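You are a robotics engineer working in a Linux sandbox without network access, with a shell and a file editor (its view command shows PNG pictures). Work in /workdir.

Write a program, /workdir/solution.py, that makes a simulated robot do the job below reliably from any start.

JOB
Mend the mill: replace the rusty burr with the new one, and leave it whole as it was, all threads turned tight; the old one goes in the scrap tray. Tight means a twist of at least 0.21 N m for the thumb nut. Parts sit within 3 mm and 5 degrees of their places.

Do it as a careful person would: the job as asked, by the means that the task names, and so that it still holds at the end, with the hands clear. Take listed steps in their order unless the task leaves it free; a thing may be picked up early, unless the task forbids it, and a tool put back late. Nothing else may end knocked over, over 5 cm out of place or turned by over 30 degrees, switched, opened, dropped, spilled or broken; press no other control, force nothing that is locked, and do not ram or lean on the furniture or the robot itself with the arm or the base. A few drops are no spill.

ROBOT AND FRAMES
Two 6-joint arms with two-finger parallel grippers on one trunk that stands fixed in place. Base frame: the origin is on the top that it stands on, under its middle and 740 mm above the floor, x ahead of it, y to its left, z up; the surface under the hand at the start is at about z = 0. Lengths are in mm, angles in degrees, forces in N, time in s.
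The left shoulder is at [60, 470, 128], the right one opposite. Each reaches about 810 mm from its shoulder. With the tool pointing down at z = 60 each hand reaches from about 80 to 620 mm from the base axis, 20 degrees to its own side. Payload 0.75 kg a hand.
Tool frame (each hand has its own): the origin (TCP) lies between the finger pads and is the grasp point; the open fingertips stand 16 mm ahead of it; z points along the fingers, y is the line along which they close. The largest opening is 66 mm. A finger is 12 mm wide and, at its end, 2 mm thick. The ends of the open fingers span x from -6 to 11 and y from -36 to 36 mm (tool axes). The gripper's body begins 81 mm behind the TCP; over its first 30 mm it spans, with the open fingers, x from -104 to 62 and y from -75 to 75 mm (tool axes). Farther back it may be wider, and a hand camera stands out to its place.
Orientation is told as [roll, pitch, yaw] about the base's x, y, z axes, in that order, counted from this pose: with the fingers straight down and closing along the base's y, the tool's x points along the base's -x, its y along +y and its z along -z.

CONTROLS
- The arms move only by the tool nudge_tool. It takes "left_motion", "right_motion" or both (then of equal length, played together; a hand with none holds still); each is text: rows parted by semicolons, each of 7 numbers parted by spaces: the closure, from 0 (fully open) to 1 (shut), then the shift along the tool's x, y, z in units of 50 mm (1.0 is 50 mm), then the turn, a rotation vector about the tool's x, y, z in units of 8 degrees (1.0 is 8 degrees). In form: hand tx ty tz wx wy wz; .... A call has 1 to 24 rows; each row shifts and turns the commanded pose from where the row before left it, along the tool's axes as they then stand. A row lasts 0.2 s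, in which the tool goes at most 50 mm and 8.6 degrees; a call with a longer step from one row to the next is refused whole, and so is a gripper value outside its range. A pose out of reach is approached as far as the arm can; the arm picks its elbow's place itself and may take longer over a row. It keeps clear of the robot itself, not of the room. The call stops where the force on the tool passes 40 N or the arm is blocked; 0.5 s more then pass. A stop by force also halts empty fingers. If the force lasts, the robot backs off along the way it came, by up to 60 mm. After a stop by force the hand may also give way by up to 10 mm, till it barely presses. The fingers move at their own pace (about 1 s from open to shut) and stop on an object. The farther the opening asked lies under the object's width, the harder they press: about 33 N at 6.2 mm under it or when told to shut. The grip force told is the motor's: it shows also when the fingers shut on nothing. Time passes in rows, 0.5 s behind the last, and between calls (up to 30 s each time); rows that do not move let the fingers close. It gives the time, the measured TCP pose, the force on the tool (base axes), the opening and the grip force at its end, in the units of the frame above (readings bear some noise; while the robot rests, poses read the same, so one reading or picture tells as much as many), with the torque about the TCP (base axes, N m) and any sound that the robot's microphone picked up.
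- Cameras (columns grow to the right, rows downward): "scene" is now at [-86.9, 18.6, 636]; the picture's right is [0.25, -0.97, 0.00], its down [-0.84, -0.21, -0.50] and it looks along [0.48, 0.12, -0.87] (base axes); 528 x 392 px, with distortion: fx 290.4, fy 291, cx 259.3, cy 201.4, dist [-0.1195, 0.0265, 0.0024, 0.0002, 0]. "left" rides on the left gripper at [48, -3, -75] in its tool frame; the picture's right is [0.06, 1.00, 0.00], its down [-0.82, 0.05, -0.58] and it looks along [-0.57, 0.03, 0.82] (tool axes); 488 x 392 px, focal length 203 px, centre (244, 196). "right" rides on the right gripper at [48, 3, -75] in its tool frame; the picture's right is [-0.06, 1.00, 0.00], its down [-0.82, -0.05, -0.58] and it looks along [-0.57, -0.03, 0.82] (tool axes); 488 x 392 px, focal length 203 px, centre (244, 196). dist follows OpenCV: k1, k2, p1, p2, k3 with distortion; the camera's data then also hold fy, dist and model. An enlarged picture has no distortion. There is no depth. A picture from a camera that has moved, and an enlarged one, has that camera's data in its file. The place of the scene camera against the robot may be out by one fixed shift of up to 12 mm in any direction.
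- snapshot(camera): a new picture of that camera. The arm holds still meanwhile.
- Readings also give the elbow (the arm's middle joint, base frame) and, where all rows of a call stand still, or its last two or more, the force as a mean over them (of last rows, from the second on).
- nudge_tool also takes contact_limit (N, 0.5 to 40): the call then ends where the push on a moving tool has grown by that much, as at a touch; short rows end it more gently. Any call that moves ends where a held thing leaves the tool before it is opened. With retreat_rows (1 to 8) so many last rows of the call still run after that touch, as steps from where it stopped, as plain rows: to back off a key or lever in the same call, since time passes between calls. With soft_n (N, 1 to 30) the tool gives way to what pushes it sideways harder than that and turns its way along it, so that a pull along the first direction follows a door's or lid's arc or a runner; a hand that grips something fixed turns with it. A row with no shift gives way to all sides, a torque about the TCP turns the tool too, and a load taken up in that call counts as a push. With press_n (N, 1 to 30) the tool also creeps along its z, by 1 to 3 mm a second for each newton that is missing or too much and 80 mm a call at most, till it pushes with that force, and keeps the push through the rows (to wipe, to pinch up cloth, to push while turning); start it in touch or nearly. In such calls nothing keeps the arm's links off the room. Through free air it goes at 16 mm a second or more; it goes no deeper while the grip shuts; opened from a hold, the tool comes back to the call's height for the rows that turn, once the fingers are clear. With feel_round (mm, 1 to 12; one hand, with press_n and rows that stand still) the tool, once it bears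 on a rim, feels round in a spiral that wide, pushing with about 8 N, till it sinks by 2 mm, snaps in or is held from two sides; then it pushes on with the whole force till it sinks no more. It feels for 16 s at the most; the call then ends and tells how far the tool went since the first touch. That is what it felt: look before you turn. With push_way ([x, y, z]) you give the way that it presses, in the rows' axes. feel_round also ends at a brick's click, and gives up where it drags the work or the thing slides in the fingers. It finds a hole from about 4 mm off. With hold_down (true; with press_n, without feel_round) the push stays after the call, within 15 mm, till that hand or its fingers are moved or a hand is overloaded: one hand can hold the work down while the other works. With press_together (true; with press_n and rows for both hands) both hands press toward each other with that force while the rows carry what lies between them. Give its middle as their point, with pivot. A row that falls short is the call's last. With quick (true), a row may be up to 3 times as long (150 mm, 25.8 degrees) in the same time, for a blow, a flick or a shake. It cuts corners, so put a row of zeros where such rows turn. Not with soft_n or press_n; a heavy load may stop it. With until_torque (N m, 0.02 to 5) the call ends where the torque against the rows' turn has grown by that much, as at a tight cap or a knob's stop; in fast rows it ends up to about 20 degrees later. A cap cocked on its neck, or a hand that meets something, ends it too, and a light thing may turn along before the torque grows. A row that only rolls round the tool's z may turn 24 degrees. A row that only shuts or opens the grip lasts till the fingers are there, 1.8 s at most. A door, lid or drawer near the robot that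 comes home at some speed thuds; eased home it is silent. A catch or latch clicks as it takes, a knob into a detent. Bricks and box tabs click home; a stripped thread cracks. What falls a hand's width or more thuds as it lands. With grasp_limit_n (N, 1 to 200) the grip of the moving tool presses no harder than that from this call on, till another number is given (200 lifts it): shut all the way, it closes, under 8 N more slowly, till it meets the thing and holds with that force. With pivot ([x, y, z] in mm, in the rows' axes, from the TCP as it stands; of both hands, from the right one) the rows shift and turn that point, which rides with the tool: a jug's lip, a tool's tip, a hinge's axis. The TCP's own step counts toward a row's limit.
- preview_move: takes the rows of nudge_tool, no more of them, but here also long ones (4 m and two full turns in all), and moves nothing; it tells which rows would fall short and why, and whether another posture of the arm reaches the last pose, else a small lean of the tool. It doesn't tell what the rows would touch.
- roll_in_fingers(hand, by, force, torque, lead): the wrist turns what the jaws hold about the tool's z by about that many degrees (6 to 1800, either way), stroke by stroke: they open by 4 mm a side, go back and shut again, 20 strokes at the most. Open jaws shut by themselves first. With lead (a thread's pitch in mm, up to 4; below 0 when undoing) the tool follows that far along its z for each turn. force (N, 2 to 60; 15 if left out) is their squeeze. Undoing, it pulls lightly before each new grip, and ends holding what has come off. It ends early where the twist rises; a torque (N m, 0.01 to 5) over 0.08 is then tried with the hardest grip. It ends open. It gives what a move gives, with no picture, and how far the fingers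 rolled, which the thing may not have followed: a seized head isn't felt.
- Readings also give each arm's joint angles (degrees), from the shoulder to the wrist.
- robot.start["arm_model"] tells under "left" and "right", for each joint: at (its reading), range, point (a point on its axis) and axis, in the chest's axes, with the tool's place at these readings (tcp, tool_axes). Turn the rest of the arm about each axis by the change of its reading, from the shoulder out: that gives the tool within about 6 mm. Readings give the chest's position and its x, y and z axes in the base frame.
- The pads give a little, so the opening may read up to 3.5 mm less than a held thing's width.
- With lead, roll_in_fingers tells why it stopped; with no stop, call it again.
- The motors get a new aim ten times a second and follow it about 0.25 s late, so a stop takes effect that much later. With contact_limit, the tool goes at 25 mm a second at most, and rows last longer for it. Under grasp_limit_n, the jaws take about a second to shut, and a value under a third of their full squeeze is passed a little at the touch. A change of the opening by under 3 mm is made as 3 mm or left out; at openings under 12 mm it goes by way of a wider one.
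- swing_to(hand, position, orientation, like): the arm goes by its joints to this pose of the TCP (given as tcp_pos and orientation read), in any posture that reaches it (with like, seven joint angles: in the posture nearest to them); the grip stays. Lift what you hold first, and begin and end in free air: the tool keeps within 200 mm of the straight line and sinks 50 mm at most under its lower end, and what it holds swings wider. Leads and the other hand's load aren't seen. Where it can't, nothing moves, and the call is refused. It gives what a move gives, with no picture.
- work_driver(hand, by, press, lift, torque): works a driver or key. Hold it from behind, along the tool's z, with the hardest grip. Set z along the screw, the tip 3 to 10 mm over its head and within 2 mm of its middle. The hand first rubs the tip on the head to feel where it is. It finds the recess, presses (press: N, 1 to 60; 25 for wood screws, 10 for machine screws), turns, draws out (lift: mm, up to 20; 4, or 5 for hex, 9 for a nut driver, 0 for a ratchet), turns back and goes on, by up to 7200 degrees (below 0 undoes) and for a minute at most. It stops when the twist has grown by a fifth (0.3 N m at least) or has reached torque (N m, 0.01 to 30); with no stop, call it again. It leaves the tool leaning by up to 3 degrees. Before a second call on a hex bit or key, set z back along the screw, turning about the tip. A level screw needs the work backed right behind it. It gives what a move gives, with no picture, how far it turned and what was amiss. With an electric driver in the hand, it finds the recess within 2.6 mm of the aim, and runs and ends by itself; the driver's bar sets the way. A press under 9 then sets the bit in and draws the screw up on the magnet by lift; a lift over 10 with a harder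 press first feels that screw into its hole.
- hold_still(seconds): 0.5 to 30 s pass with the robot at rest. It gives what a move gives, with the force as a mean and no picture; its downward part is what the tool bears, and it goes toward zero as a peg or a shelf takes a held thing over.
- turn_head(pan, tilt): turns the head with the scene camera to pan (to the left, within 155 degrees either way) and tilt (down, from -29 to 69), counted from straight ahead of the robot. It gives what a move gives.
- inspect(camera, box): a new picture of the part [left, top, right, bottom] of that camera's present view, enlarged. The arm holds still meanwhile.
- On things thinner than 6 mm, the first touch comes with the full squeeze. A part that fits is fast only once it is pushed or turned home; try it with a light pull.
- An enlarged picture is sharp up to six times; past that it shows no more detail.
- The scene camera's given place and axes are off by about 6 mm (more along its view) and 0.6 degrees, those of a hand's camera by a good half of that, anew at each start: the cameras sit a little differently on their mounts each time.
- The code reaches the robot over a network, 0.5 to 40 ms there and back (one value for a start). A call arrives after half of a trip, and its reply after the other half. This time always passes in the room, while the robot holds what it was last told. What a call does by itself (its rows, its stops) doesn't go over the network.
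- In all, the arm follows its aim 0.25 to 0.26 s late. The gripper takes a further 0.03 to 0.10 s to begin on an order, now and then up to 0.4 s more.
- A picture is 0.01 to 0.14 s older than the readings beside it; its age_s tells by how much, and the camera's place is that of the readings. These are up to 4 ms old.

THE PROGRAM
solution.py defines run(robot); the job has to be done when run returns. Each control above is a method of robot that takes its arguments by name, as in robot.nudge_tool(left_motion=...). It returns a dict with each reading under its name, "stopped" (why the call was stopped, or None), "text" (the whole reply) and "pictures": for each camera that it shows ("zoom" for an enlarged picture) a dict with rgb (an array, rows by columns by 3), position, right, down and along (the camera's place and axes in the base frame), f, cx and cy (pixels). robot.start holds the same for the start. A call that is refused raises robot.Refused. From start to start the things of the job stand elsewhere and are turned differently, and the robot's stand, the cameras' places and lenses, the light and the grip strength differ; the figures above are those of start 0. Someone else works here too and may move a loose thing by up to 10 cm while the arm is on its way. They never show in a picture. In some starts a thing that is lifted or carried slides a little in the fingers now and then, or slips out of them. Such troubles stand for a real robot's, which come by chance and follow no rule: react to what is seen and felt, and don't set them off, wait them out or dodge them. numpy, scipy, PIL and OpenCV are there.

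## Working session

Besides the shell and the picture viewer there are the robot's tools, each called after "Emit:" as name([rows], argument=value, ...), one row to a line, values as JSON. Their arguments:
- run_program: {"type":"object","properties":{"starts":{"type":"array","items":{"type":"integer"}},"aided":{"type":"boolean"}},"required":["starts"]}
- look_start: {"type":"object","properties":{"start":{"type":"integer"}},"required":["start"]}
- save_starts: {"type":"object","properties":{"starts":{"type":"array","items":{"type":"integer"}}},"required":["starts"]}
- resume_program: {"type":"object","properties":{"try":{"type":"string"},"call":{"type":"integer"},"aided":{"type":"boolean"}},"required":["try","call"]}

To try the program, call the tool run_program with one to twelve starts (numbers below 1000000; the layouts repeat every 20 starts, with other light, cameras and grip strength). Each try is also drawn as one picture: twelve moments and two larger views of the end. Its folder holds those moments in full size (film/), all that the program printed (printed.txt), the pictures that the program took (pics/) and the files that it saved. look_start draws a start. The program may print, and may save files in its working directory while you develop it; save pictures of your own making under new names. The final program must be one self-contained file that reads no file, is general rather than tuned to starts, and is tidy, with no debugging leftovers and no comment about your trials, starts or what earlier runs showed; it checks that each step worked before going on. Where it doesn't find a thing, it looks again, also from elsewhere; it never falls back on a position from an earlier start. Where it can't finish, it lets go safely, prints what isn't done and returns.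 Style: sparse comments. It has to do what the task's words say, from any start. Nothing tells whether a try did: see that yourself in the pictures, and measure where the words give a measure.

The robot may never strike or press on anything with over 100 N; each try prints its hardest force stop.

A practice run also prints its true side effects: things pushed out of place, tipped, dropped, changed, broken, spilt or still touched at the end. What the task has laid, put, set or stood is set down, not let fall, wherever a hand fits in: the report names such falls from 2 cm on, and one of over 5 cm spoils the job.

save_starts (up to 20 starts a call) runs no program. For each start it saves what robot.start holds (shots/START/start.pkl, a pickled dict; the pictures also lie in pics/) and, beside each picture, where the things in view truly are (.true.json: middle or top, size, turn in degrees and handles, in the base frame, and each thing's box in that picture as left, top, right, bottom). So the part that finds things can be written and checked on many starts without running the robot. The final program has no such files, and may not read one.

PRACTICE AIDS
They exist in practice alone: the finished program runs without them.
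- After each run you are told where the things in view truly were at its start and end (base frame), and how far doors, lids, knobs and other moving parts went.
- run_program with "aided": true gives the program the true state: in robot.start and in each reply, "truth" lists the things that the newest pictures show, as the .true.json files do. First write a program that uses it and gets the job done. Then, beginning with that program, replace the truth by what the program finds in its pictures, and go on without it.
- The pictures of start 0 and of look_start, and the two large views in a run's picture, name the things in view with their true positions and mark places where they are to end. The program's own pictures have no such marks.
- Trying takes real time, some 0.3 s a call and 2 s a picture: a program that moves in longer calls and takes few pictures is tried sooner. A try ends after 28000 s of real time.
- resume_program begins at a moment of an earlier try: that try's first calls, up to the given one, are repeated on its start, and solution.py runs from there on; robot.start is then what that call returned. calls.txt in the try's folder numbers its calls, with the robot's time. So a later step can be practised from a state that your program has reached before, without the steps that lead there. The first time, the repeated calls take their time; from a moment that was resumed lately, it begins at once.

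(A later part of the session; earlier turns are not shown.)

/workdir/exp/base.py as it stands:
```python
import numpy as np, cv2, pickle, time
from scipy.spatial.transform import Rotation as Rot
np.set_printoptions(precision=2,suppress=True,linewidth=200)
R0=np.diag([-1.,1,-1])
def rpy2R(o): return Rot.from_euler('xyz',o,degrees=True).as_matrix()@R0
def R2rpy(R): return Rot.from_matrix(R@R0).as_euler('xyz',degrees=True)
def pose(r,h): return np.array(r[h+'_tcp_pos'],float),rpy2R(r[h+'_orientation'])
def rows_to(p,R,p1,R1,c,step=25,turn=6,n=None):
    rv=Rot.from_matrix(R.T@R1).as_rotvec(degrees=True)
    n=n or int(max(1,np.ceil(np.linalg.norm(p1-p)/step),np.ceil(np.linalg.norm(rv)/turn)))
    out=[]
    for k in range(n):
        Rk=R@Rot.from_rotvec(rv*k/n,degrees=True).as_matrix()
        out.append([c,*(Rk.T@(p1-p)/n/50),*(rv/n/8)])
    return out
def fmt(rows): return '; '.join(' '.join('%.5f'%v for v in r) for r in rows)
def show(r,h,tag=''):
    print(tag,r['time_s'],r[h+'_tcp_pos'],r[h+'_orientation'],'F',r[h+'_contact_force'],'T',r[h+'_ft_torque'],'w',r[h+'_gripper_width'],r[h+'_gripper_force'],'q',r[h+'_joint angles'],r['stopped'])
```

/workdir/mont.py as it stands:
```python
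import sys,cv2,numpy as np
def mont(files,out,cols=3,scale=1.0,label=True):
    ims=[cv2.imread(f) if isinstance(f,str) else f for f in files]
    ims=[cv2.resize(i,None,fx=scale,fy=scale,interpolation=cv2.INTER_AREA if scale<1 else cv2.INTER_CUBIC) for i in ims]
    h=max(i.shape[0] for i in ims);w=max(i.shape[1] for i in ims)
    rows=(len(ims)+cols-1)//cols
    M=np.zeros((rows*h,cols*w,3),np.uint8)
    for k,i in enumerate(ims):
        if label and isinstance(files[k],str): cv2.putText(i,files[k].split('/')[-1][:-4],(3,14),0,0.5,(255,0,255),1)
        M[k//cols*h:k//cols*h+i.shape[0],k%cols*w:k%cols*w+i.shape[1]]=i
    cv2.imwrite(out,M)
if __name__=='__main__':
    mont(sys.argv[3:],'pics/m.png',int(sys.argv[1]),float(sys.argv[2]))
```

```bash
cd /workdir; cat >> exp/base.py <<'E'
LOG=[]
def log(*a):
    with open('log.txt','a') as f: f.write(' '.join(str(x) for x in a)+'\n')
def show(r,h,tag=''):
    log(tag,r['time_s'],r[h+'_tcp_pos'],r[h+'_orientation'],'F',r[h+'_contact_force'],'T',r[h+'_ft_torque'],'w',r[h+'_gripper_width'],r[h+'_gripper_force'],'q',r[h+'_joint angles'],r['stopped'])
def tool(yaw,pitch=0,roll=0):
    return Rot.from_euler('ZYX',[yaw,-pitch,roll],degrees=True).as_matrix()@R0
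CAM=np.array([48,0,-75.])
class A:
    def __init__(s,robot,h):
        s.robot,s.h=robot,h; s.r=robot.start; s.p,s.R=pose(s.r,h); s.c=0
        if s.r[h+'_gripper_force']>3: s.c=1
    def rows(s,rows,**kw):
        for i in range(0,len(rows),24):
            s.r=s.robot.nudge_tool(**{s.h+'_motion':fmt(rows[i:i+24])},**kw)
        return s.r
    def go(s,p,R=None,c=None,step=25,turn=6,**kw):
        R=s.R if R is None else R
        if c is not None: s.c=c
        p=np.array(p,float)
        s.rows(rows_to(s.p,s.R,p,R,s.c,step,turn),**kw); s.p,s.R=p,R
        show(s.r,s.h,'go '+str(p)); return s.r
    def snap(s,tag='',box=None,cam=None):
        cam=cam or s.h
        r=s.robot.snapshot(camera=cam) if box is None else s.robot.inspect(camera=cam,box=[int(b) for b in box])
        pic=r['pictures'][cam if box is None else 'zoom']
        LOG.append(dict(tag=tag,cam=cam,pic=pic,read={k:v for k,v in s.r.items() if k!='pictures'},truth=r.get('truth')))
        pickle.dump(LOG[-1],open('p%03d.pkl'%(len(LOG)-1),'wb'))
        return pic
def proj(pic,P):
    d=np.atleast_2d(P)-pic['position']
    z=d@pic['along']
    return np.c_[pic['cx']+pic['f']*(d@pic['right'])/z,pic['cy']+pic['f']*(d@pic['down'])/z]
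def boxat(pic,P,zoom):
    u,v=proj(pic,np.array(P,float))[0]; H,W=pic['rgb'].shape[:2]
    w,h=W/zoom/2,H/zoom/2
    u=np.clip(u,w,W-w);v=np.clip(v,h,H-h)
    return [u-w,v-h,u+w,v+h]
def thing(r,n): return [t for t in r['truth'] if t['name']==n][0]
E
cat > exp/e2.py <<'E'
def run(robot):
    a=A(robot,'left')
    m=np.array([216,131,0.]); az=-65
    def view(az,pitch,dist,z,tag,zs):
        R=tool(az,pitch); d=np.array([np.cos(np.radians(az)),np.sin(np.radians(az)),0])
        a.go(m-d*dist+[0,0,z]-R@CAM,R); a.r=robot.hold_still(seconds=1)
        pic=a.snap(tag)
        for zz,zoom in zs: a.snap(tag,boxat(pic,m+[0,0,zz],zoom))
    a.go([200,260,330],tool(az))
    view(az,0,10,330,'top',[(180,2)])
    view(az,0,48,320,'top',[(180,3)])
    view(az,0,110,330,'top',[(150,2)])
    view(az,30,180,290,'obl',[(120,2)])
    view(az,55,200,200,'side',[(150,2),(190,6)])
    view(az,55,210,150,'side',[(120,2),(115,5),(160,4)])
    view(az,55,220,100,'side',[(100,2),(105,5)])
E
cat exp/base.py exp/e2.py > solution.py
```

```text
(no output)
```

Emit:
run_program(starts=[0], aided=true)

```text
start 0: the program ran to its end; ended at 23 s after 33 calls; force stops 0; side effects: none; picture: runs/005_start0/film.png
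truly, at the start (base frame, mm): coffee mill middle [216.0, 131.0, 99.0], turned -82.0 degrees; new burr middle [223.0, 348.0, 23.0], turned 4.0 degrees; ring burr middle [216.0, 131.0, 110.0], turned -82.0 degrees; bean hopper middle [216.0, 131.0, 145.0], turned -82.0 degrees; mill crank middle [222.0, 89.0, 196.0], turned -82.0 degrees; thumb nut middle [216.0, 131.0, 196.0], turned -82.0 degrees; rusty burr middle [216.0, 131.0, 111.0], turned -82.0 degrees; mill scrap top [301.0, -48.0, 4.0], turned -77.0 degrees; small yellow t-shirt middle [298.0, -461.0, 32.0], its own corners (two of the hem, then the upper outer ends) [[219.0, -465.0, 1.0], [291.0, -457.0, 1.0], [347.0, -559.0, 1.0], [243.0, -384.0, 1.0]], the middle of its top edge [382.0, -484.0, 5.0], 21% lying open; spare part board middle [252.0, 314.0, 5.0], turned -102.0 degrees; coffee mill leaflet middle [548.0, 131.0, 133.0], turned -95.0 degrees
truly, at the end (base frame, mm): coffee mill middle [216.0, 131.0, 99.0], turned -82.0 degrees; new burr middle [223.0, 348.0, 23.0], turned 4.0 degrees; ring burr middle [216.0, 131.0, 110.0], turned -82.0 degrees; bean hopper middle [216.0, 131.0, 145.0], turned -82.0 degrees; mill crank middle [222.0, 89.0, 196.0], turned -82.0 degrees; thumb nut middle [216.0, 131.0, 196.0], turned -82.0 degrees; rusty burr middle [216.0, 131.0, 111.0], turned -82.0 degrees; mill scrap top [301.0, -48.0, 4.0], turned -77.0 degrees; spare part board middle [252.0, 314.0, 5.0], turned -102.0 degrees; small yellow t-shirt middle [298.0, -461.0, 32.0], its own corners (two of the hem, then the upper outer ends) [[219.0, -465.0, 1.0], [291.0, -457.0, 1.0], [347.0, -559.0, 1.0], [243.0, -384.0, 1.0]], the middle of its top edge [382.0, -484.0, 5.0], 21% lying open; scrap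 tray middle [301.0, -48.0, 12.0], turned -77.0 degrees; coffee mill leaflet middle [548.0, 131.0, 133.0], turned -95.0 degrees
```

```bash
cd /workdir; D=$(ls -d runs/* | tail -1); cat $D/log.txt; ls $D; python3 mont.py 4 0.9 $(ls $D/pics/*.png | tail -n +4)
```

```text
go [200. 260. 330.] 2.7 [201.7, 257.2, 327.8] [0.2, 0.3, -64.7] F [3.6, -4.6, 4.8] T [0.17, 0.2, -0.03] w 66.0 0.1 q [56.5, -16.4, 0.0, 88.0, -0.3, 108.8, -8.4] None
go [232.06  96.56 255.  ] 4.9 [230.3, 101.8, 254.1] [0.4, 0.6, -65.1] F [-3.4, 7.7, -2.7] T [0.21, 0.17, -0.01] w 66.0 0.0 q [65.4, 10.0, 0.0, 72.2, -0.4, 98.5, 0.2] None
go [216. 131. 245.] 7.4 [216.2, 129.6, 239.7] [0.4, 0.9, -65.1] F [4.2, -7.8, 3.4] T [0.15, 0.16, -0.01] w 66.0 0.1 q [65.5, 3.6, 0.0, 83.4, -0.4, 93.9, 0.4] None
go [189.8  187.19 255.  ] 10.0 [190.6, 183.3, 250.6] [0.4, 0.1, -65.1] F [3.7, -6.3, 1.5] T [-0.21, -0.06, -0.02] w 66.0 0.0 q [65.8, -8.2, 0.0, 95.0, -0.4, 93.4, 0.6] None
go [173.34 222.47 249.05] 13.1 [172.8, 221.2, 249.4] [0.5, -29.7, -65.3] F [1.8, -2.8, 4.3] T [0.13, 0.15, -0.02] w 66.0 0.1 q [66.4, -35.4, 0.0, 122.4, -1.2, 63.3, 1.4] None
go [169.08 231.63 196.3 ] 16.3 [167.9, 231.5, 195.8] [0.2, -54.9, -65.0] F [2.2, -2.8, 2.5] T [0.19, 0.16, 0.01] w 66.0 0.1 q [67.2, -51.3, 0.0, 151.2, -4.7, 25.4, 5.4] None
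go [164.85 240.69 146.3 ] 19.0 [165.1, 242.1, 146.8] [0.6, -55.3, -65.5] F [-0.4, 0.1, 3.6] T [0.18, 0.11, 0.07] w 66.0 0.1 q [66.0, -50.8, 0.0, 161.0, -3.9, 14.6, 4.0] None
go [160.62 249.76  96.3 ] 21.9 [162.1, 248.1, 103.3] [0.5, -55.3, -65.8] F [-2.0, -0.4, 4.5] T [0.24, 0.04, -0.01] w 66.0 0.1 q [65.4, -45.1, 0.0, 168.5, -10.5, 1.3, 10.3] None
calls.txt
film
film.png
log.txt
p000.pkl
p001.pkl
p002.pkl
p003.pkl
p004.pkl
p005.pkl
p006.pkl
p007.pkl
p008.pkl
p009.pkl
p010.pkl
p011.pkl
p012.pkl
p013.pkl
p014.pkl
p015.pkl
p016.pkl
p017.pkl
pics
printed.txt
solution.py
```

View /workdir/pics/m.png

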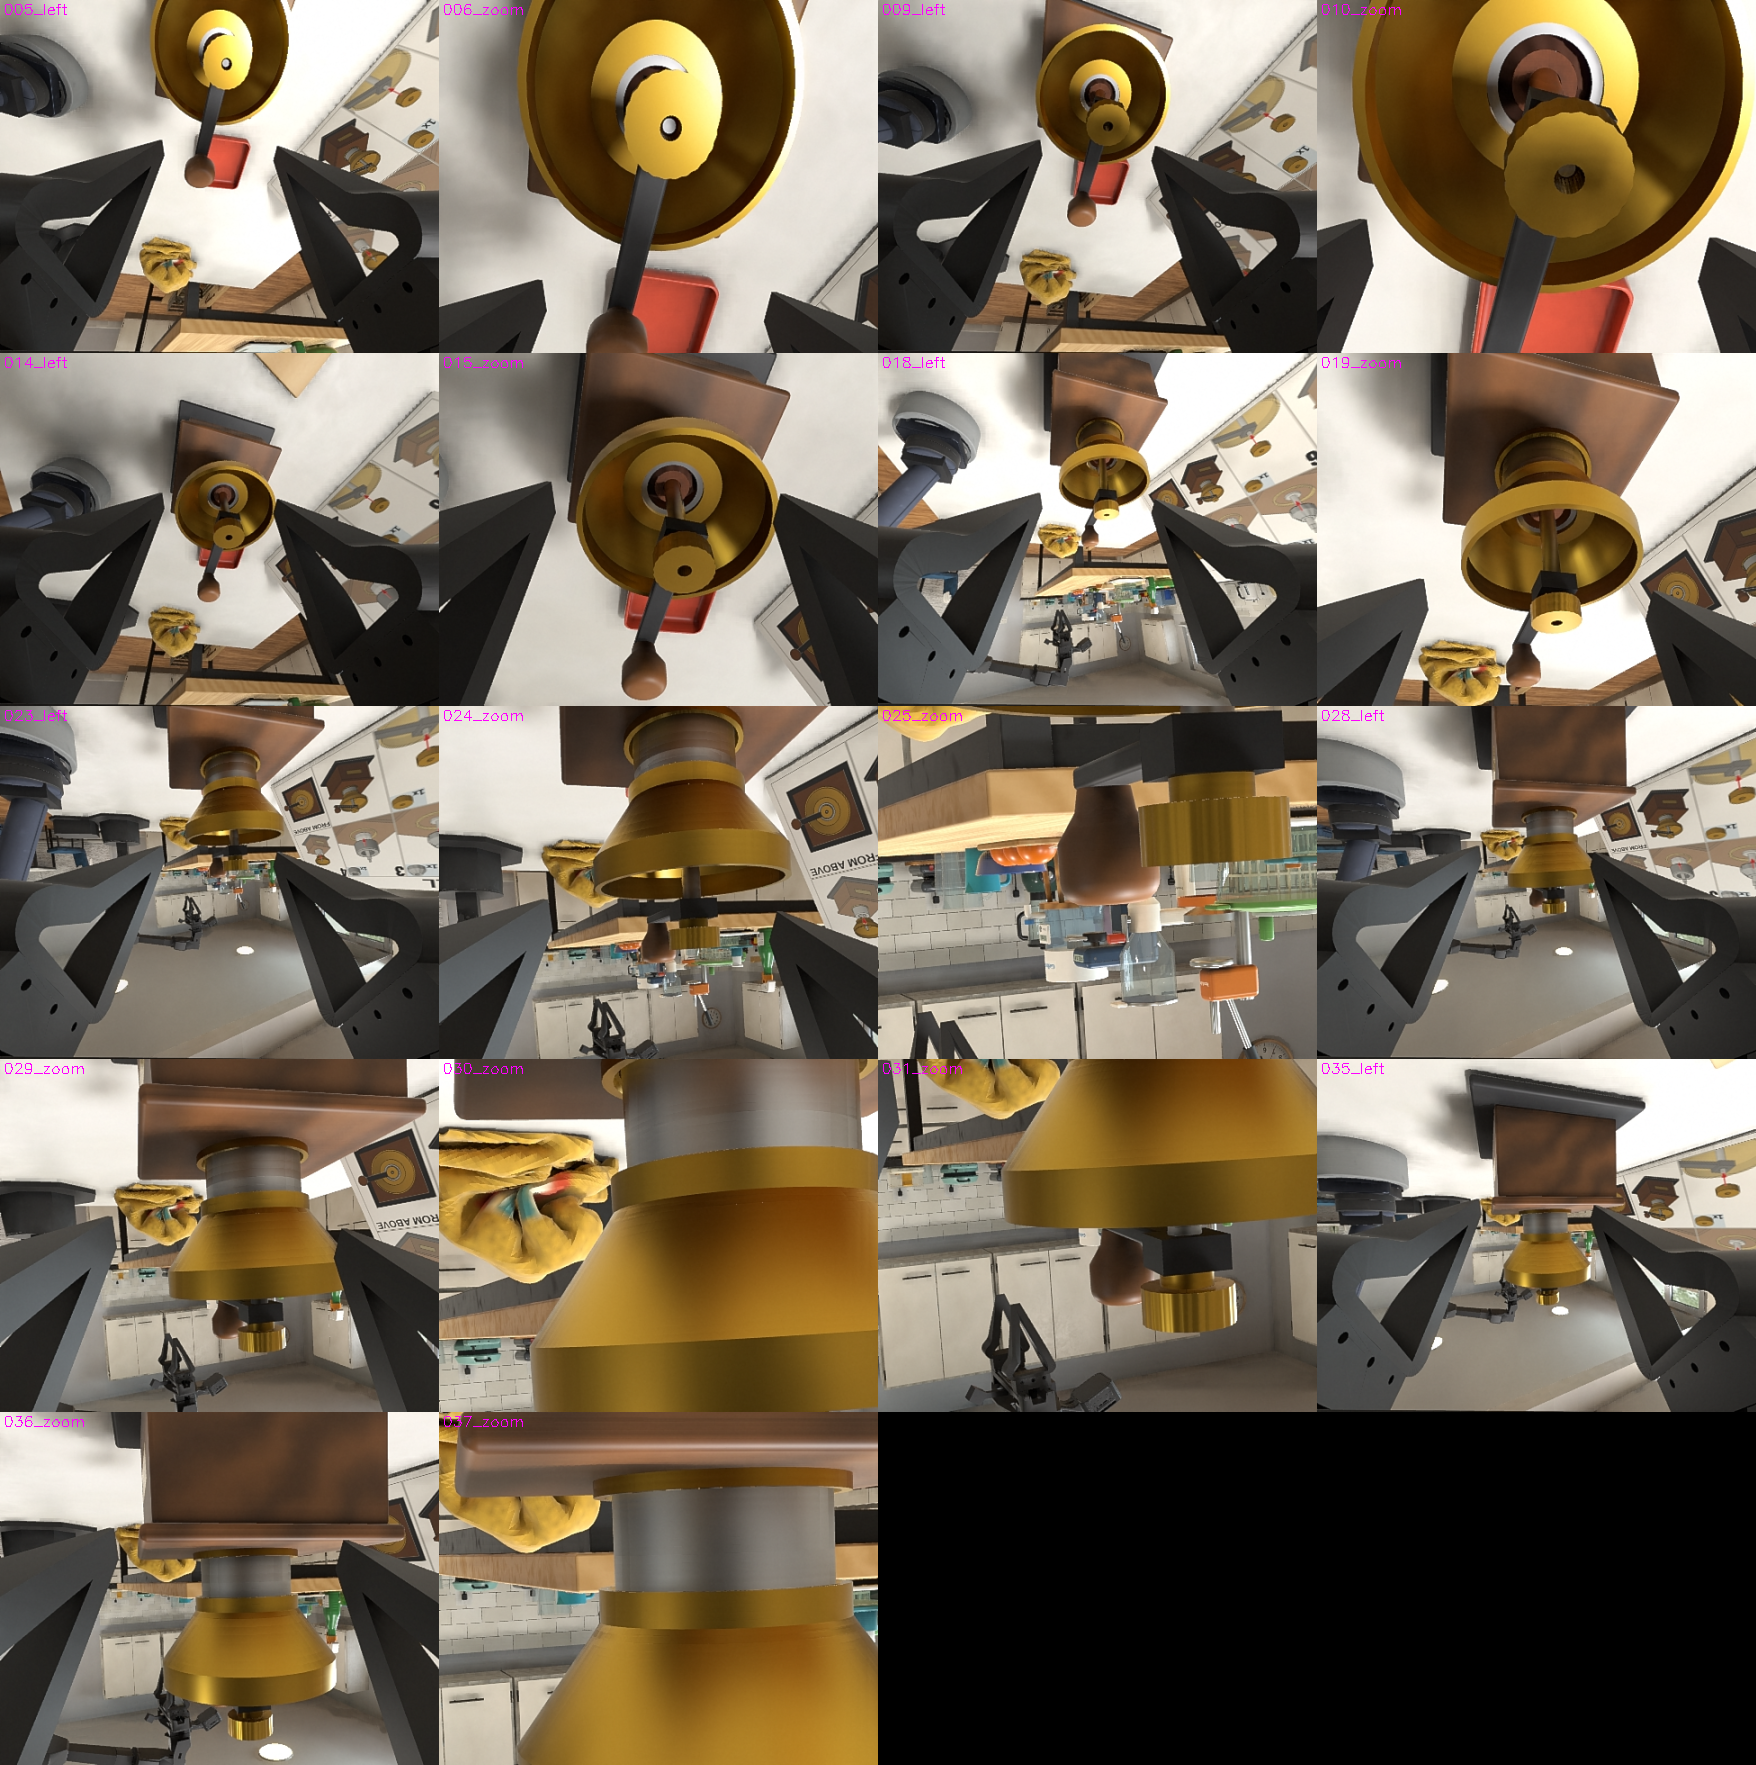

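```bash
cd /workdir; cat > vis.py <<'E'
import numpy as np, cv2
from scipy.spatial.transform import Rotation as Rot

def frame(R=None, p=(0, 0, 0)):
    T = np.eye(4)
    if R is not None:
        T[:3, :3] = R
    T[:3, 3] = p
    return T

def inv(T):
    return frame(T[:3, :3].T, -T[:3, :3].T @ T[:3, 3])

def apply(T, P):
    return np.asarray(P, float) @ T[:3, :3].T + T[:3, 3]

def turn(v):
    return Rot.from_rotvec(v, degrees=True).as_matrix()

def upright(x, y, z=0.0, yaw=0.0):
    return frame(turn([0, 0, yaw]), [x, y, z])

def unit(v):
    v = np.asarray(v, float)
    return v / np.maximum(np.linalg.norm(v, axis=-1, keepdims=True), 1e-9)

class Picture:
    def __init__(s, d):
        s.rgb = d['rgb']
        s.h, s.w = s.rgb.shape[:2]
        s.f, s.c = d['f'], np.array([d['cx'], d['cy']], float)
        axes = np.array([d['right'], d['down'], d['along']], float).T
        s.T = frame(Rot.from_matrix(axes).as_matrix(), d['position'])
        s.img = cv2.GaussianBlur(s.rgb.astype(np.float32), (0, 0), 0.8)
    def project(s, P):
        return s.c + PIX + s.f * P[..., :2] / np.maximum(P[..., 2:], 1.0)
PIX = -0.5

class Shape:
    def __init__(s, profile=(), boxes=(), circles=(), sides=(), lines=(), rods=()):
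        s.profile, s.boxes, s.circles, s.sides, s.lines, s.rods = profile, boxes, circles, sides, lines, rods
    def edges(s, eye, px):
        out = []
        def line(a, b, k):
            n = int(np.clip(np.linalg.norm(b - a) * px / 5, 2, 60))
            t = (np.arange(n)[:, None] + 0.5) / n
            out.append(np.c_[a + t * (b - a), np.tile(unit(b - a), (n, 1)), np.full(n, k)])
        k = 0
        for r, z in s.circles:
            n = int(np.clip(2 * np.pi * r * px / 5, 16, 160))
            a = np.arange(n) * 2 * np.pi / n
            c, d = np.cos(a), np.sin(a)
            out.append(np.c_[r * c, r * d, np.full(n, z), -d, c, 0 * a, np.full(n, k)]); k += 1
        for r0, z0, r1, z1 in s.sides:
            q = (r0 + (r1 - r0) * (eye[2] - z0) / (z1 - z0)) / max(np.hypot(*eye[:2]), 1e-6)
            if abs(q) < 0.98:
                for sg in (-1, 1):
                    a = np.arctan2(eye[1], eye[0]) + sg * np.arccos(q)
                    u = np.array([np.cos(a), np.sin(a)])
                    line(np.r_[r0 * u, z0], np.r_[r1 * u, z1], k)
            k += 1
        for a, b in s.lines:
            line(np.array(a, float), np.array(b, float), k); k += 1
        for a, b, r, n1, n2 in s.rods:
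            a, b = np.array(a, float), np.array(b, float)
            n = unit(np.cross(b - a, a - eye))
            n *= np.sign(n @ np.add(n1, n2))
            if min(n @ n1, n @ n2) > 0:
                line(a + r * n, b + r * n, k)
            k += 1
        return np.vstack(out) if out else np.zeros((0, 7))
    def hides(s, eye, P, slack=0.6):
        d = P - eye
        end = 1 - slack / np.linalg.norm(d, axis=1)
        hit = np.zeros(len(P), bool)
        d = np.where(np.abs(d) < 1e-9, 1e-9, d)
        for (r0, z0), (r1, z1) in zip(s.profile[:-1], s.profile[1:]):
            if z0 == z1:
                t = (z0 - eye[2]) / d[:, 2]
                r = np.hypot(eye[0] + t * d[:, 0], eye[1] + t * d[:, 1])
                hit |= (t > 0) & (t < end) & (r > min(r0, r1)) & (r < max(r0, r1))
                continue
            k = (r1 - r0) / (z1 - z0)
            re = r0 + k * (eye[2] - z0)
            a = d[:, 0] ** 2 + d[:, 1] ** 2 - (k * d[:, 2]) ** 2
            b = d[:, :2] @ eye[:2] - k * d[:, 2] * re
            disc = b * b - a * (eye[:2] @ eye[:2] - re * re)
            for sg in (-1, 1):
                t = (-b + sg * np.sqrt(np.abs(disc))) / a
                z = eye[2] + t * d[:, 2]
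                hit |= (disc > 0) & (t > 0) & (t < end) & (z > min(z0, z1)) & (z < max(z0, z1))
        for lo, hi in s.boxes:
            ta, tb = (np.array(lo) - eye) / d, (np.array(hi) - eye) / d
            t0, t1 = np.minimum(ta, tb).max(1), np.maximum(ta, tb).min(1)
            hit |= (t0 < t1) & (t0 > 0) & (t0 < end)
        return hit

def slab(half, z0, z1, r):
    rods = []
    for k in range(4):
        R = turn([0, 0, 90 * k]); h = half - r
        for z, up in ((z1 - r, 1), (z0 + r, -1)):
            rods.append((R @ [h, -h + 3, z], R @ [h, h - 3, z], r, R @ [1, 0, 0], np.array([0, 0, up])))
    return rods

def peaks(pic, uv, n, reach):
    s = np.arange(-reach - 1, reach + 2, dtype=np.float32)
    t = np.c_[-n[:, 1], n[:, 0]]
    prof = 0
    for o in (-1.5, 0, 1.5):
        xy = (uv[:, None] + o * t[:, None] + s[None, :, None] * n[:, None]).astype(np.float32)
        prof = prof + cv2.remap(pic.img, xy[..., 0], xy[..., 1], cv2.INTER_LINEAR, borderMode=cv2.BORDER_REPLICATE) / 3
    g = np.linalg.norm(prof[:, 2:] - prof[:, :-2], axis=2) / 2
    a, b, c = g[:, :-2], g[:, 1:-1], g[:, 2:]
    top = (b > a) & (b >= c)
    at = s[2:-2] + np.where(top, 0.5 * (a - c) / np.minimum(a - 2 * b + c, -1e-6), 0)
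    return at, np.where(top, b ** 2 / (b ** 2 + 4.0 ** 2), 0)
E
cat > geo1.py <<'E'
import pickle,glob,sys
from vis import *
from scipy.optimize import least_squares
np.set_printoptions(precision=2,suppress=True,linewidth=200)
D=[pickle.load(open(f,'rb')) for f in sorted(glob.glob('runs/005_start0/p0*.pkl'))]
def model(p):
    g=lambda k:p[k]
    mill=Shape(profile=[(p['ro'],93),(p['ro'],p['rz']),(27.5,p['rz'])],boxes=[((-74,-74,0),(74,74,p['pz']-1)),((-57,-57,0),(57,57,86)),((1-p['lh'],1-p['lh'],p['lz']+1),(p['lh']-1,p['lh']-1,92))],
      circles=[(p['ro'],p['rz']),(p['ro'],93)],rods=slab(75,0,p['pz'],p['pr'])[::2]+slab(p['lh'],p['lz'],93,p['lr']),sides=[(p['sr'],128,p['sr'],176)])
    hop=Shape(profile=[(p['ko'],119),(p['ko'],p['kz']),(p['kc'],p['kz']),(52,p['bz']),(52,170),(p['hi'],170),(p['hi'],p['bi']),(p['fr'],p['fz']),(p['fh'],p['fz']),(p['fh'],127),(15,127)],
       circles=[(52,170),(p['hi'],170),(52,p['bz']),(p['hi'],p['bi']),(p['fr'],p['fz']),(p['fh'],p['fz']),(p['ko'],119),(p['ko'],p['kz']),(p['gi'],127)],sides=[(52,p['bz'],52,170),(p['kc'],p['kz'],52,p['bz']),(27,98,27,118),(p['ko'],119,p['ko'],p['kz'])])
    nut=Shape(profile=[(p['nn'],188),(p['nn'],p['nz']),(p['nr'],p['nz']),(p['nr'],204),(0,204)],boxes=[((-9,-9,178),(9,9,188)),((0,-7,181),(92,7,186))],circles=[(p['nr'],204),(p['nh'],204),(p['nr'],p['nz'])],sides=[(p['nr'],p['nz'],p['nr'],204),(p['nn'],188,p['nn'],p['nz'])])
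    return [mill,hop,nut]
P0=dict(ro=30.5,rz=97,pz=9,lh=65,lz=85,pr=2.5,lr=2.5,sr=4.5,ko=30.5,kz=127,kc=30,bz=160,hi=49,bi=160,fr=29,fz=130,fh=18,gi=15,nn=7.5,nz=192,nr=13.8,nh=3)
def samples(pic,C,shapes):
    eye=C[:3,3]; px=pic.f/np.linalg.norm(eye-[0,0,140])
    E=[]
    for i,s in enumerate(shapes):
        e=s.edges(eye,px); e[:,6]+=100*i; E.append(e)
    return np.vstack(E)
def draw(pic,C,shapes,sc=1):
    E=samples(pic,C,shapes); v=np.ones(len(E),bool)
    for s in shapes: v&=~s.hides(C[:3,3],E[:,:3],1.5)
    uv=pic.project(apply(inv(C),E[v,:3])); im=cv2.resize(pic.rgb[:,:,::-1],None,fx=sc,fy=sc)
    for u in uv: cv2.circle(im,tuple(np.round((u+.5)*sc-.5).astype(int).tolist()),1,(255,0,255),-1)
    return im
if __name__=='__main__':
    from mont import mont
    M=upright(216,131,0,-82)
    mont([draw(Picture(d['pic']),inv(M)@Picture(d['pic']).T,model(P0)) for d in [D[i] for i in (1,5,7,9,12,16)]],'pics/m.png',3)
E
python3 geo1.py
```

```text
(no output)
```

View /workdir/pics/m.png

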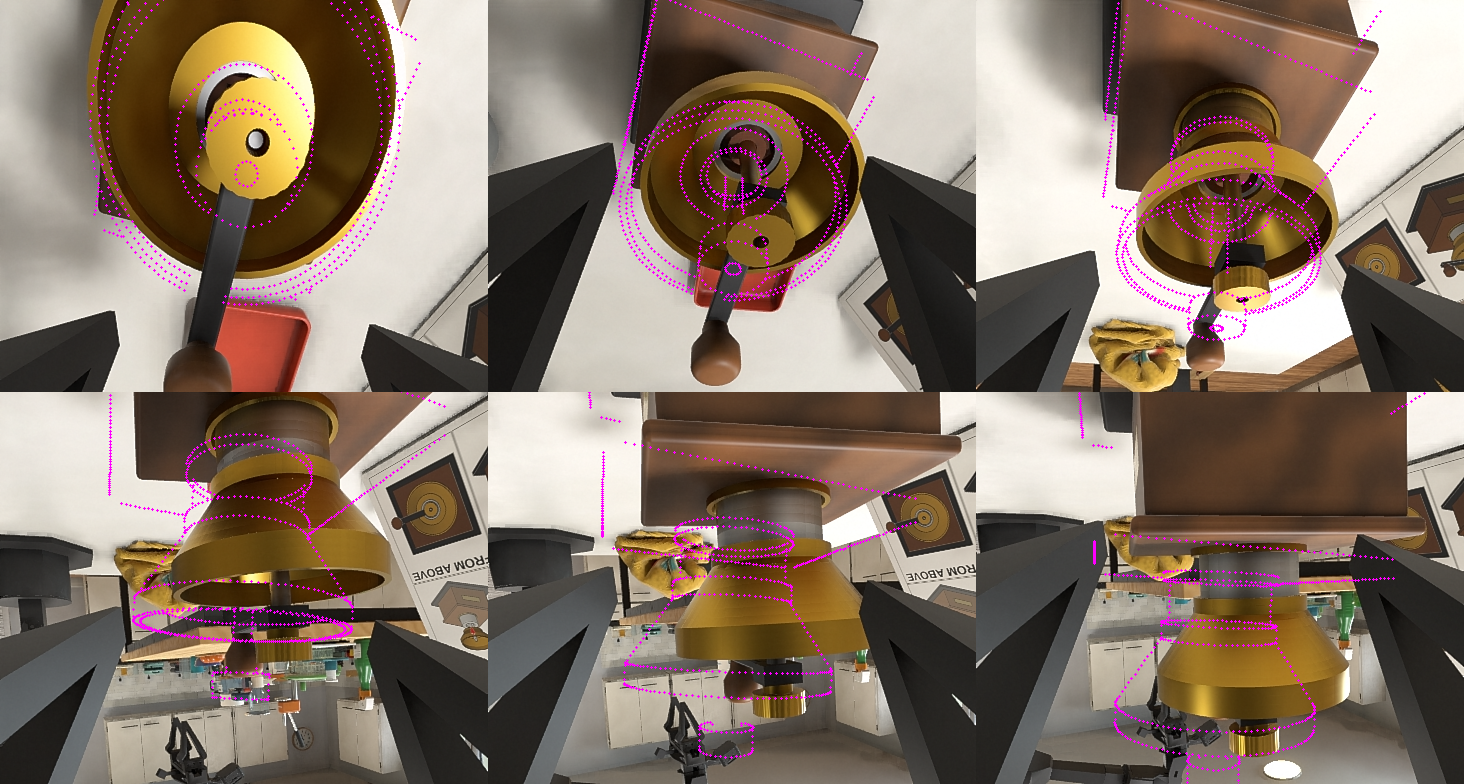

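```bash
cd /workdir; cat >> vis.py <<'E'

def outline(pic, bodies, blockers=()):
    """Visible edge samples of (shape, pose in the camera frame) bodies."""
    out = []
    for i, (shape, T) in enumerate(bodies):
        eye = inv(T)[:3, 3]
        E = shape.edges(eye, pic.f / max(np.linalg.norm(eye - [0, 0, getattr(shape, 'mid', 140)]), 60))
        P = apply(T, E[:, :3])
        uv = pic.project(P)
        ok = (P[:, 2] > 20) & (uv > 3).all(1) & (uv < [pic.w - 4, pic.h - 4]).all(1)
        E, P, uv = E[ok], P[ok], uv[ok]
        ok = np.ones(len(E), bool)
        for other, To in list(bodies) + list(blockers):
            ok &= ~other.hides(inv(To)[:3, 3], apply(inv(To), P), 1.5)
        E, P, uv = E[ok], P[ok], uv[ok]
        t = unit(pic.project(P + 0.1 * E[:, 3:6] @ T[:3, :3].T) - uv)
        out.append(np.c_[np.full(len(E), i), E[:, :3], uv, t[:, 1], -t[:, 0], E[:, 6]])
    return np.vstack(out)

def edge_maps(pic, blur):
    gx, gy = (cv2.Sobel(pic.img, cv2.CV_32F, i, 1 - i) / 8 for i in (1, 0))
    xx, xy, yy = (gx * gx).sum(2), (gx * gy).sum(2), (gy * gy).sum(2)
    maps = []
    for a in np.arange(12) * np.pi / 12:
        g = np.cos(2 * a) * (xx - yy) + 2 * np.sin(2 * a) * xy
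        m = np.maximum(g / (xx + yy + 25), 0) ** 2
        m = cv2.GaussianBlur(cv2.dilate(m.astype(np.float32), np.ones((3, 3))), (0, 0), blur)
        maps.append(m)
    return maps

def best_shift(pic, S, reach, maps):
    total = np.zeros((2 * reach + 1,) * 2, np.float32)
    pad = [cv2.copyMakeBorder(m, *[reach] * 4, cv2.BORDER_CONSTANT, value=float(m.mean())) for m in maps]
    bins = np.round(np.arctan2(S[:, 7], S[:, 6]) * 12 / np.pi).astype(int) % 12
    for (u, v), b in zip(np.round(S[:, 4:6]).astype(int), bins):
        total += pad[b][v:v + 2 * reach + 1, u:u + 2 * reach + 1]
    v, u = np.unravel_index(total.argmax(), total.shape)
    return np.array([u - reach, v - reach]), total.max() / max(len(S), 1)

def swing(pic, uv, shift):
    a, b = (unit(np.r_[q - pic.c, pic.f]) for q in (uv, uv + shift))
    return frame(turn(np.degrees(np.cross(a, b))))

def jog(T, x, about=(0, 0, 0)):
    R = turn(x[3:6])
    return T @ frame(R, x[:3] + np.array(about) - R @ np.array(about, float))

def refine(pics, shapes, poses, spread, blockers=(), widths=(6, 4, 2.5, 1.5, 1.0), x=None):
    spread = np.array(spread, float)
    x = np.zeros(len(spread)) if x is None else x.copy()
    for width in widths:
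        views = []
        for pic in pics:
            S = outline(pic, list(zip(shapes, poses(x))), blockers)
            if len(S):
                views.append((pic, S, *peaks(pic, S[:, 4:6], S[:, 6:8], int(3 * width + 2))))
        if not views:
            return x, 0.0, None
        def offsets(x):
            Ts = np.array(poses(x))
            out = []
            for pic, S, _, _ in views:
                T = Ts[S[:, 0].astype(int)]
                P = np.einsum('nij,nj->ni', T[:, :3, :3], S[:, 1:4]) + T[:, :3, 3]
                out.append(((pic.project(P) - S[:, 4:6]) * S[:, 6:8]).sum(1))
            return np.concatenate(out)
        at, strength = (np.vstack([v[k] for v in views]) for k in (2, 3))
        J = np.array([offsets(x + e) for e in 1e-3 * np.eye(len(x))]).T / 1e-3
        d = np.zeros(len(at))
        for _ in range(4):
            like = strength * np.exp(-0.5 * ((at - d[:, None]) / width) ** 2)
            w = like.sum(1) / (like.sum(1) + 0.15)
            miss = (like * at).sum(1) / (like.sum(1) + 1e-9) - d
            H = (J.T * w) @ J / (4 * width ** 2) + np.diag(spread ** -2)
            step = np.linalg.solve(H, (J.T * w) @ miss / (4 * width ** 2) - x / spread ** 2)
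            x, d = x + step, d + J @ step
    S = np.vstack([v[1] for v in views])
    return x, like.max(1).mean(), dict(S=S, like=like.max(1), miss=miss, w=w, H=H)
E
cat > geo2.py <<'E'
from geo1 import *
from mont import mont
M=upright(216,131,0,-82)
groups={}
for d in D: groups.setdefault(tuple(d['pic']['position']),[]).append(Picture(d['pic']))
groups=list(groups.values())
fing=Shape(boxes=[((-15,33,-90),(15,90,16)),((-15,-90,-90),(15,-33,16))])
def toolcam(d):
    from exp.base import pose
    p,R=pose(d['read'],d['cam']); return inv(Picture(d['pic']).T)@frame(R,p)
BL=[(fing,toolcam(D[0]))]
print(inv(toolcam(D[0])))
p=dict(P0); Ts=[]
for g in groups:
    pic=g[0]; T=inv(pic.T)@M; sh=model(p); maps=edge_maps(pic,1.5)
    for it in range(2):
        S=outline(pic,[(s,T) for s in sh],BL); d,sc=best_shift(pic,S,40,maps); T=swing(pic,S[:,4:6].mean(0),d)@T
    x,sc2,_=refine(g[:1],sh,lambda x:[jog(T,x,(0,0,150))]*3,[10,10,10,4,4,4],BL,(4,3,2,1.5))
    x,sc3,_=refine(g[:2],sh,lambda x:[jog(T,x,(0,0,150))]*3,[10,10,10,4,4,4],BL,(5,4,3,2),x)
    Ts.append(jog(T,x,(0,0,150))); print(sc,sc2,sc3,x)
def bundle(groups,Ts,p,model,BL,widths,fix=()):
  keys=[k for k in p if k not in fix]
  for width in widths:
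    rowsJ=[];A=[];W=[];sh=model(p)
    n=len(keys)+6*len(groups); H=np.zeros((n,n)); b=np.zeros(n); tot=[]
    for gi,g in enumerate(groups):
        T=Ts[gi]; eye=inv(T)[:3,3]
        for pic in g:
            px=pic.f/np.linalg.norm(eye-[0,0,140])
            E=np.vstack([s.edges(eye,px) for s in sh]); P=apply(T,E[:,:3]); uv=pic.project(P)
            ok=(P[:,2]>20)&(uv>3).all(1)&(uv<[pic.w-4,pic.h-4]).all(1)
            for s,To in [(s,T) for s in sh]+(BL[gi] if isinstance(BL,dict) else BL): ok&=~s.hides(inv(To)[:3,3],apply(inv(To),P),1.5)
            if ok.sum()==0: continue
            t=unit(pic.project(P+.1*E[:,3:6]@T[:3,:3].T)-uv); nn=np.c_[t[:,1],-t[:,0]]
            J=np.zeros((len(E),n))
            for i,k in enumerate(keys):
                q=dict(p); q[k]+=1e-4
                E2=np.vstack([s.edges(eye,px) for s in model(q)])
                if len(E2)==len(E): J[:,i]=((pic.project(apply(T,E2[:,:3]))-uv)*nn).sum(1)/1e-4
            for i in range(6):
                J[:,len(keys)+6*gi+i]=((pic.project(apply(jog(T,np.eye(6)[i]*1e-4,(0,0,150)),E[:,:3]))-uv)*nn).sum(1)/1e-4
            wd=width*max(1,(pic.f/400)**.7)
            at,st=peaks(pic,uv[ok],nn[ok],int(3*wd+2)); like=st*np.exp(-.5*(at/wd)**2)
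            w=like.sum(1)/(like.sum(1)+.15); miss=(like*at).sum(1)/(like.sum(1)+1e-9); J=J[ok]
            H+=(J.T*w)@J; b+=(J.T*w)@miss; tot.append(like.max(1))
    st=np.linalg.solve(H+np.eye(n)*1,b)
    for i,k in enumerate(keys): p[k]+=st[i]
    for gi in range(len(groups)): Ts[gi]=jog(Ts[gi],st[len(keys)+6*gi:][:6],(0,0,150))
  print(np.concatenate(tot).mean(),{k:round(float(v),2) for k,v in p.items()})
if __name__=='__main__':
    bundle(groups,Ts,p,model,BL,[5,5,4,4,3,3,3,2,2,2,1.5,1.5,1,1,1])
    for g,T in zip(groups,Ts):
        C=M@inv(T); e=inv(g[0].T)@C
        print('dp',C[:3,3]-g[0].T[:3,3],'rot base',Rot.from_matrix(C[:3,:3]@g[0].T[:3,:3].T).as_rotvec(degrees=True))
    mont([draw(g[1],inv(T),model(p)) for g,T in list(zip(groups,Ts))[1:]],'pics/m.png',3)
E
time python3 geo2.py
```

```text
[[  0.06  -0.82  -0.57  47.79]
 [  1.     0.05   0.03  -3.17]
 [  0.    -0.58   0.82 -74.81]
 [  0.     0.     0.     1.  ]]
0.6892211 0.7450262313902607 0.7473281058522943 [ 0.04 -0.46 -1.89 -3.04 -0.38  7.41]
0.6609673 0.7585096792503269 0.6940903332415346 [-0.47 -0.07 -1.75 -4.   -0.96  4.2 ]
0.5953373 0.7744851282180967 0.7599080953693877 [ 0.75  1.64 -2.37 -4.32 -1.97  5.78]
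0.53871137 0.6959276907261108 0.6862196516258587 [ 4.65  1.95 -4.17 -5.96 -2.63  2.95]
0.4879064 0.5255146016162425 0.512829941008893 [ 3.61  1.18 -0.58 -1.75  0.06 -0.11]
0.4085325 0.4975309347357418 0.49361885621663126 [-5.49 -1.01  0.39  1.3   1.53  1.47]
0.48234642 0.7241749125446773 0.7524277123291456 [ 4.57  0.76 -0.11 -3.57 -2.07 -0.93]
0.585208 {'ro': 29.15, 'rz': 96.82, 'pz': 13.44, 'lh': 62.18, 'lz': 85.9, 'pr': 13.39, 'lr': -3.36, 'sr': 4.54, 'ko': 30.99, 'kz': 126.88, 'kc': 30.48, 'bz': 157.28, 'hi': 48.9, 'bi': 156.2, 'fr': 30.03, 'fz': 129.86, 'fh': 18.9, 'gi': 15.28, 'nn': 7.58, 'nz': 188.38, 'nr': 13.87, 'nh': 3.21}
dp [-7.32 -2.64  1.34] rot base [-1.73 -3.94 -5.68]
dp [-6.92 -2.53  1.28] rot base [-1.74 -3.95 -6.02]
dp [-6.03 -2.79  2.03] rot base [-1.44 -4.07 -6.17]
dp [-5.92 -0.31  3.5 ] rot base [-0.5  -6.37 -5.18]
dp [-6.07  1.58 -9.04] rot base [-5.55 -3.96 -2.33]
dp [ 3.34 -9.15 -8.78] rot base [-5.   -1.8  -4.97]
dp [7.57 8.17 2.33] rot base [-1.35 -5.4  -6.65]
real	0m14.310s
user	0m26.129s
sys	0m0.176s
```

View /workdir/pics/m.png

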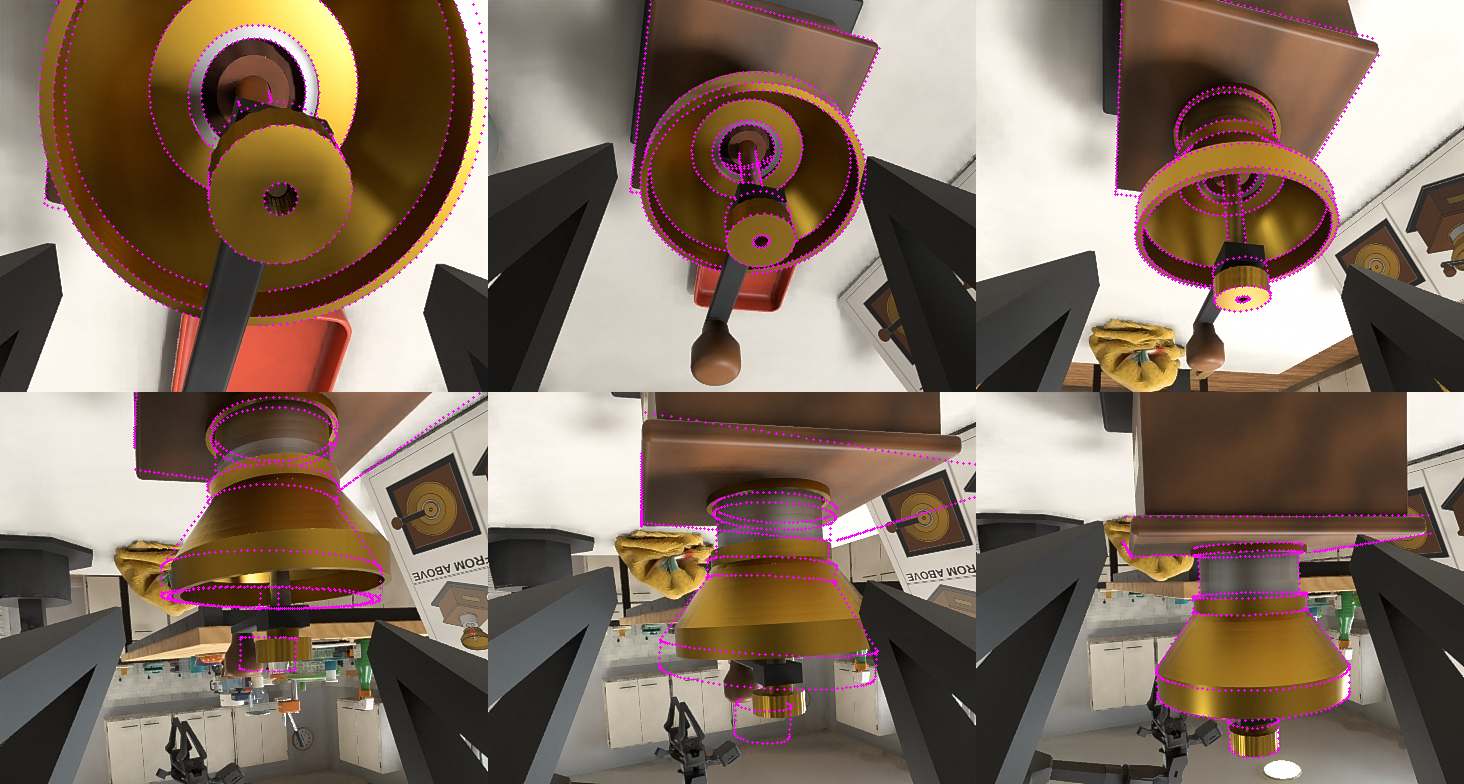

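```bash
cd /workdir; sed -i 's/T=inv(pic.T)@M; sh=model(p)/T=inv(frame(turn([-1.2,-5,-6])@pic.T[:3,:3],pic.T[:3,3]+[-5,0,3]))@M; sh=model(p)/; s/^p=dict(P0); Ts/p=dict(P0,lh=63.5,ko=31,kc=30.5,bz=158,bi=158,fr=30,fh=19,ro=31); Ts/; s/1.5,1.5,1,1,1\])/1.5,1.5,1,1,1],fix=("pr","lr"))/' geo2.py; python3 geo2.py | tail -15
```

```text
0.7722526 0.8402650749316689 0.8505178195740024 [-0.28 -0.15  1.08 -0.87 -0.61 -0.25]
0.7837902 0.8592633062613694 0.8299520399758 [-0.36 -0.02  1.37 -0.73 -0.52 -0.64]
0.77154636 0.8070169200823382 0.8581574675674496 [-0.53  0.14  1.04  0.03 -0.47 -0.74]
0.7648027 0.8091146197537346 0.8254271864437965 [ 0.31  0.04 -0.92 -0.19  0.02 -0.28]
0.6992379 0.7943220896215576 0.7985815964122206 [ 0.9   1.15 -0.34 -1.33 -0.3   0.55]
0.6045166 0.7864145505880463 0.7634016302331387 [ 2.4   1.72 -0.17 -1.31 -0.69  0.14]
0.6431276 0.7854115417507469 0.7942063239391504 [ 3.58  1.25  0.   -0.14 -0.69  0.83]
0.7848404 {'ro': 31.34, 'rz': 97.08, 'pz': 9.78, 'lh': 62.79, 'lz': 85.05, 'pr': 2.5, 'lr': 2.5, 'sr': 4.87, 'ko': 30.58, 'kz': 127.04, 'kc': 30.69, 'bz': 156.01, 'hi': 48.94, 'bi': 155.99, 'fr': 30.46, 'fz': 127.05, 'fh': 18.99, 'gi': 15.44, 'nn': 7.87, 'nz': 193.04, 'nr': 13.9, 'nh': 3.21}
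dp [-7.08 -3.1   1.5 ] rot base [-1.58 -3.81 -5.3 ]
dp [-6.87 -3.15  1.69] rot base [-1.54 -3.77 -5.53]
dp [-6.51 -4.81  3.74] rot base [-0.78 -3.74 -5.53]
dp [-5.26  0.33  2.01] rot base [-1.07 -6.07 -5.06]
dp [-6.11  0.29  2.87] rot base [-1.13 -7.25 -4.66]
dp [-5.34  1.19  3.01] rot base [-1.25 -7.06 -5.04]
dp [-1.62  5.06  3.49] rot base [-0.96 -5.19 -4.22]
```

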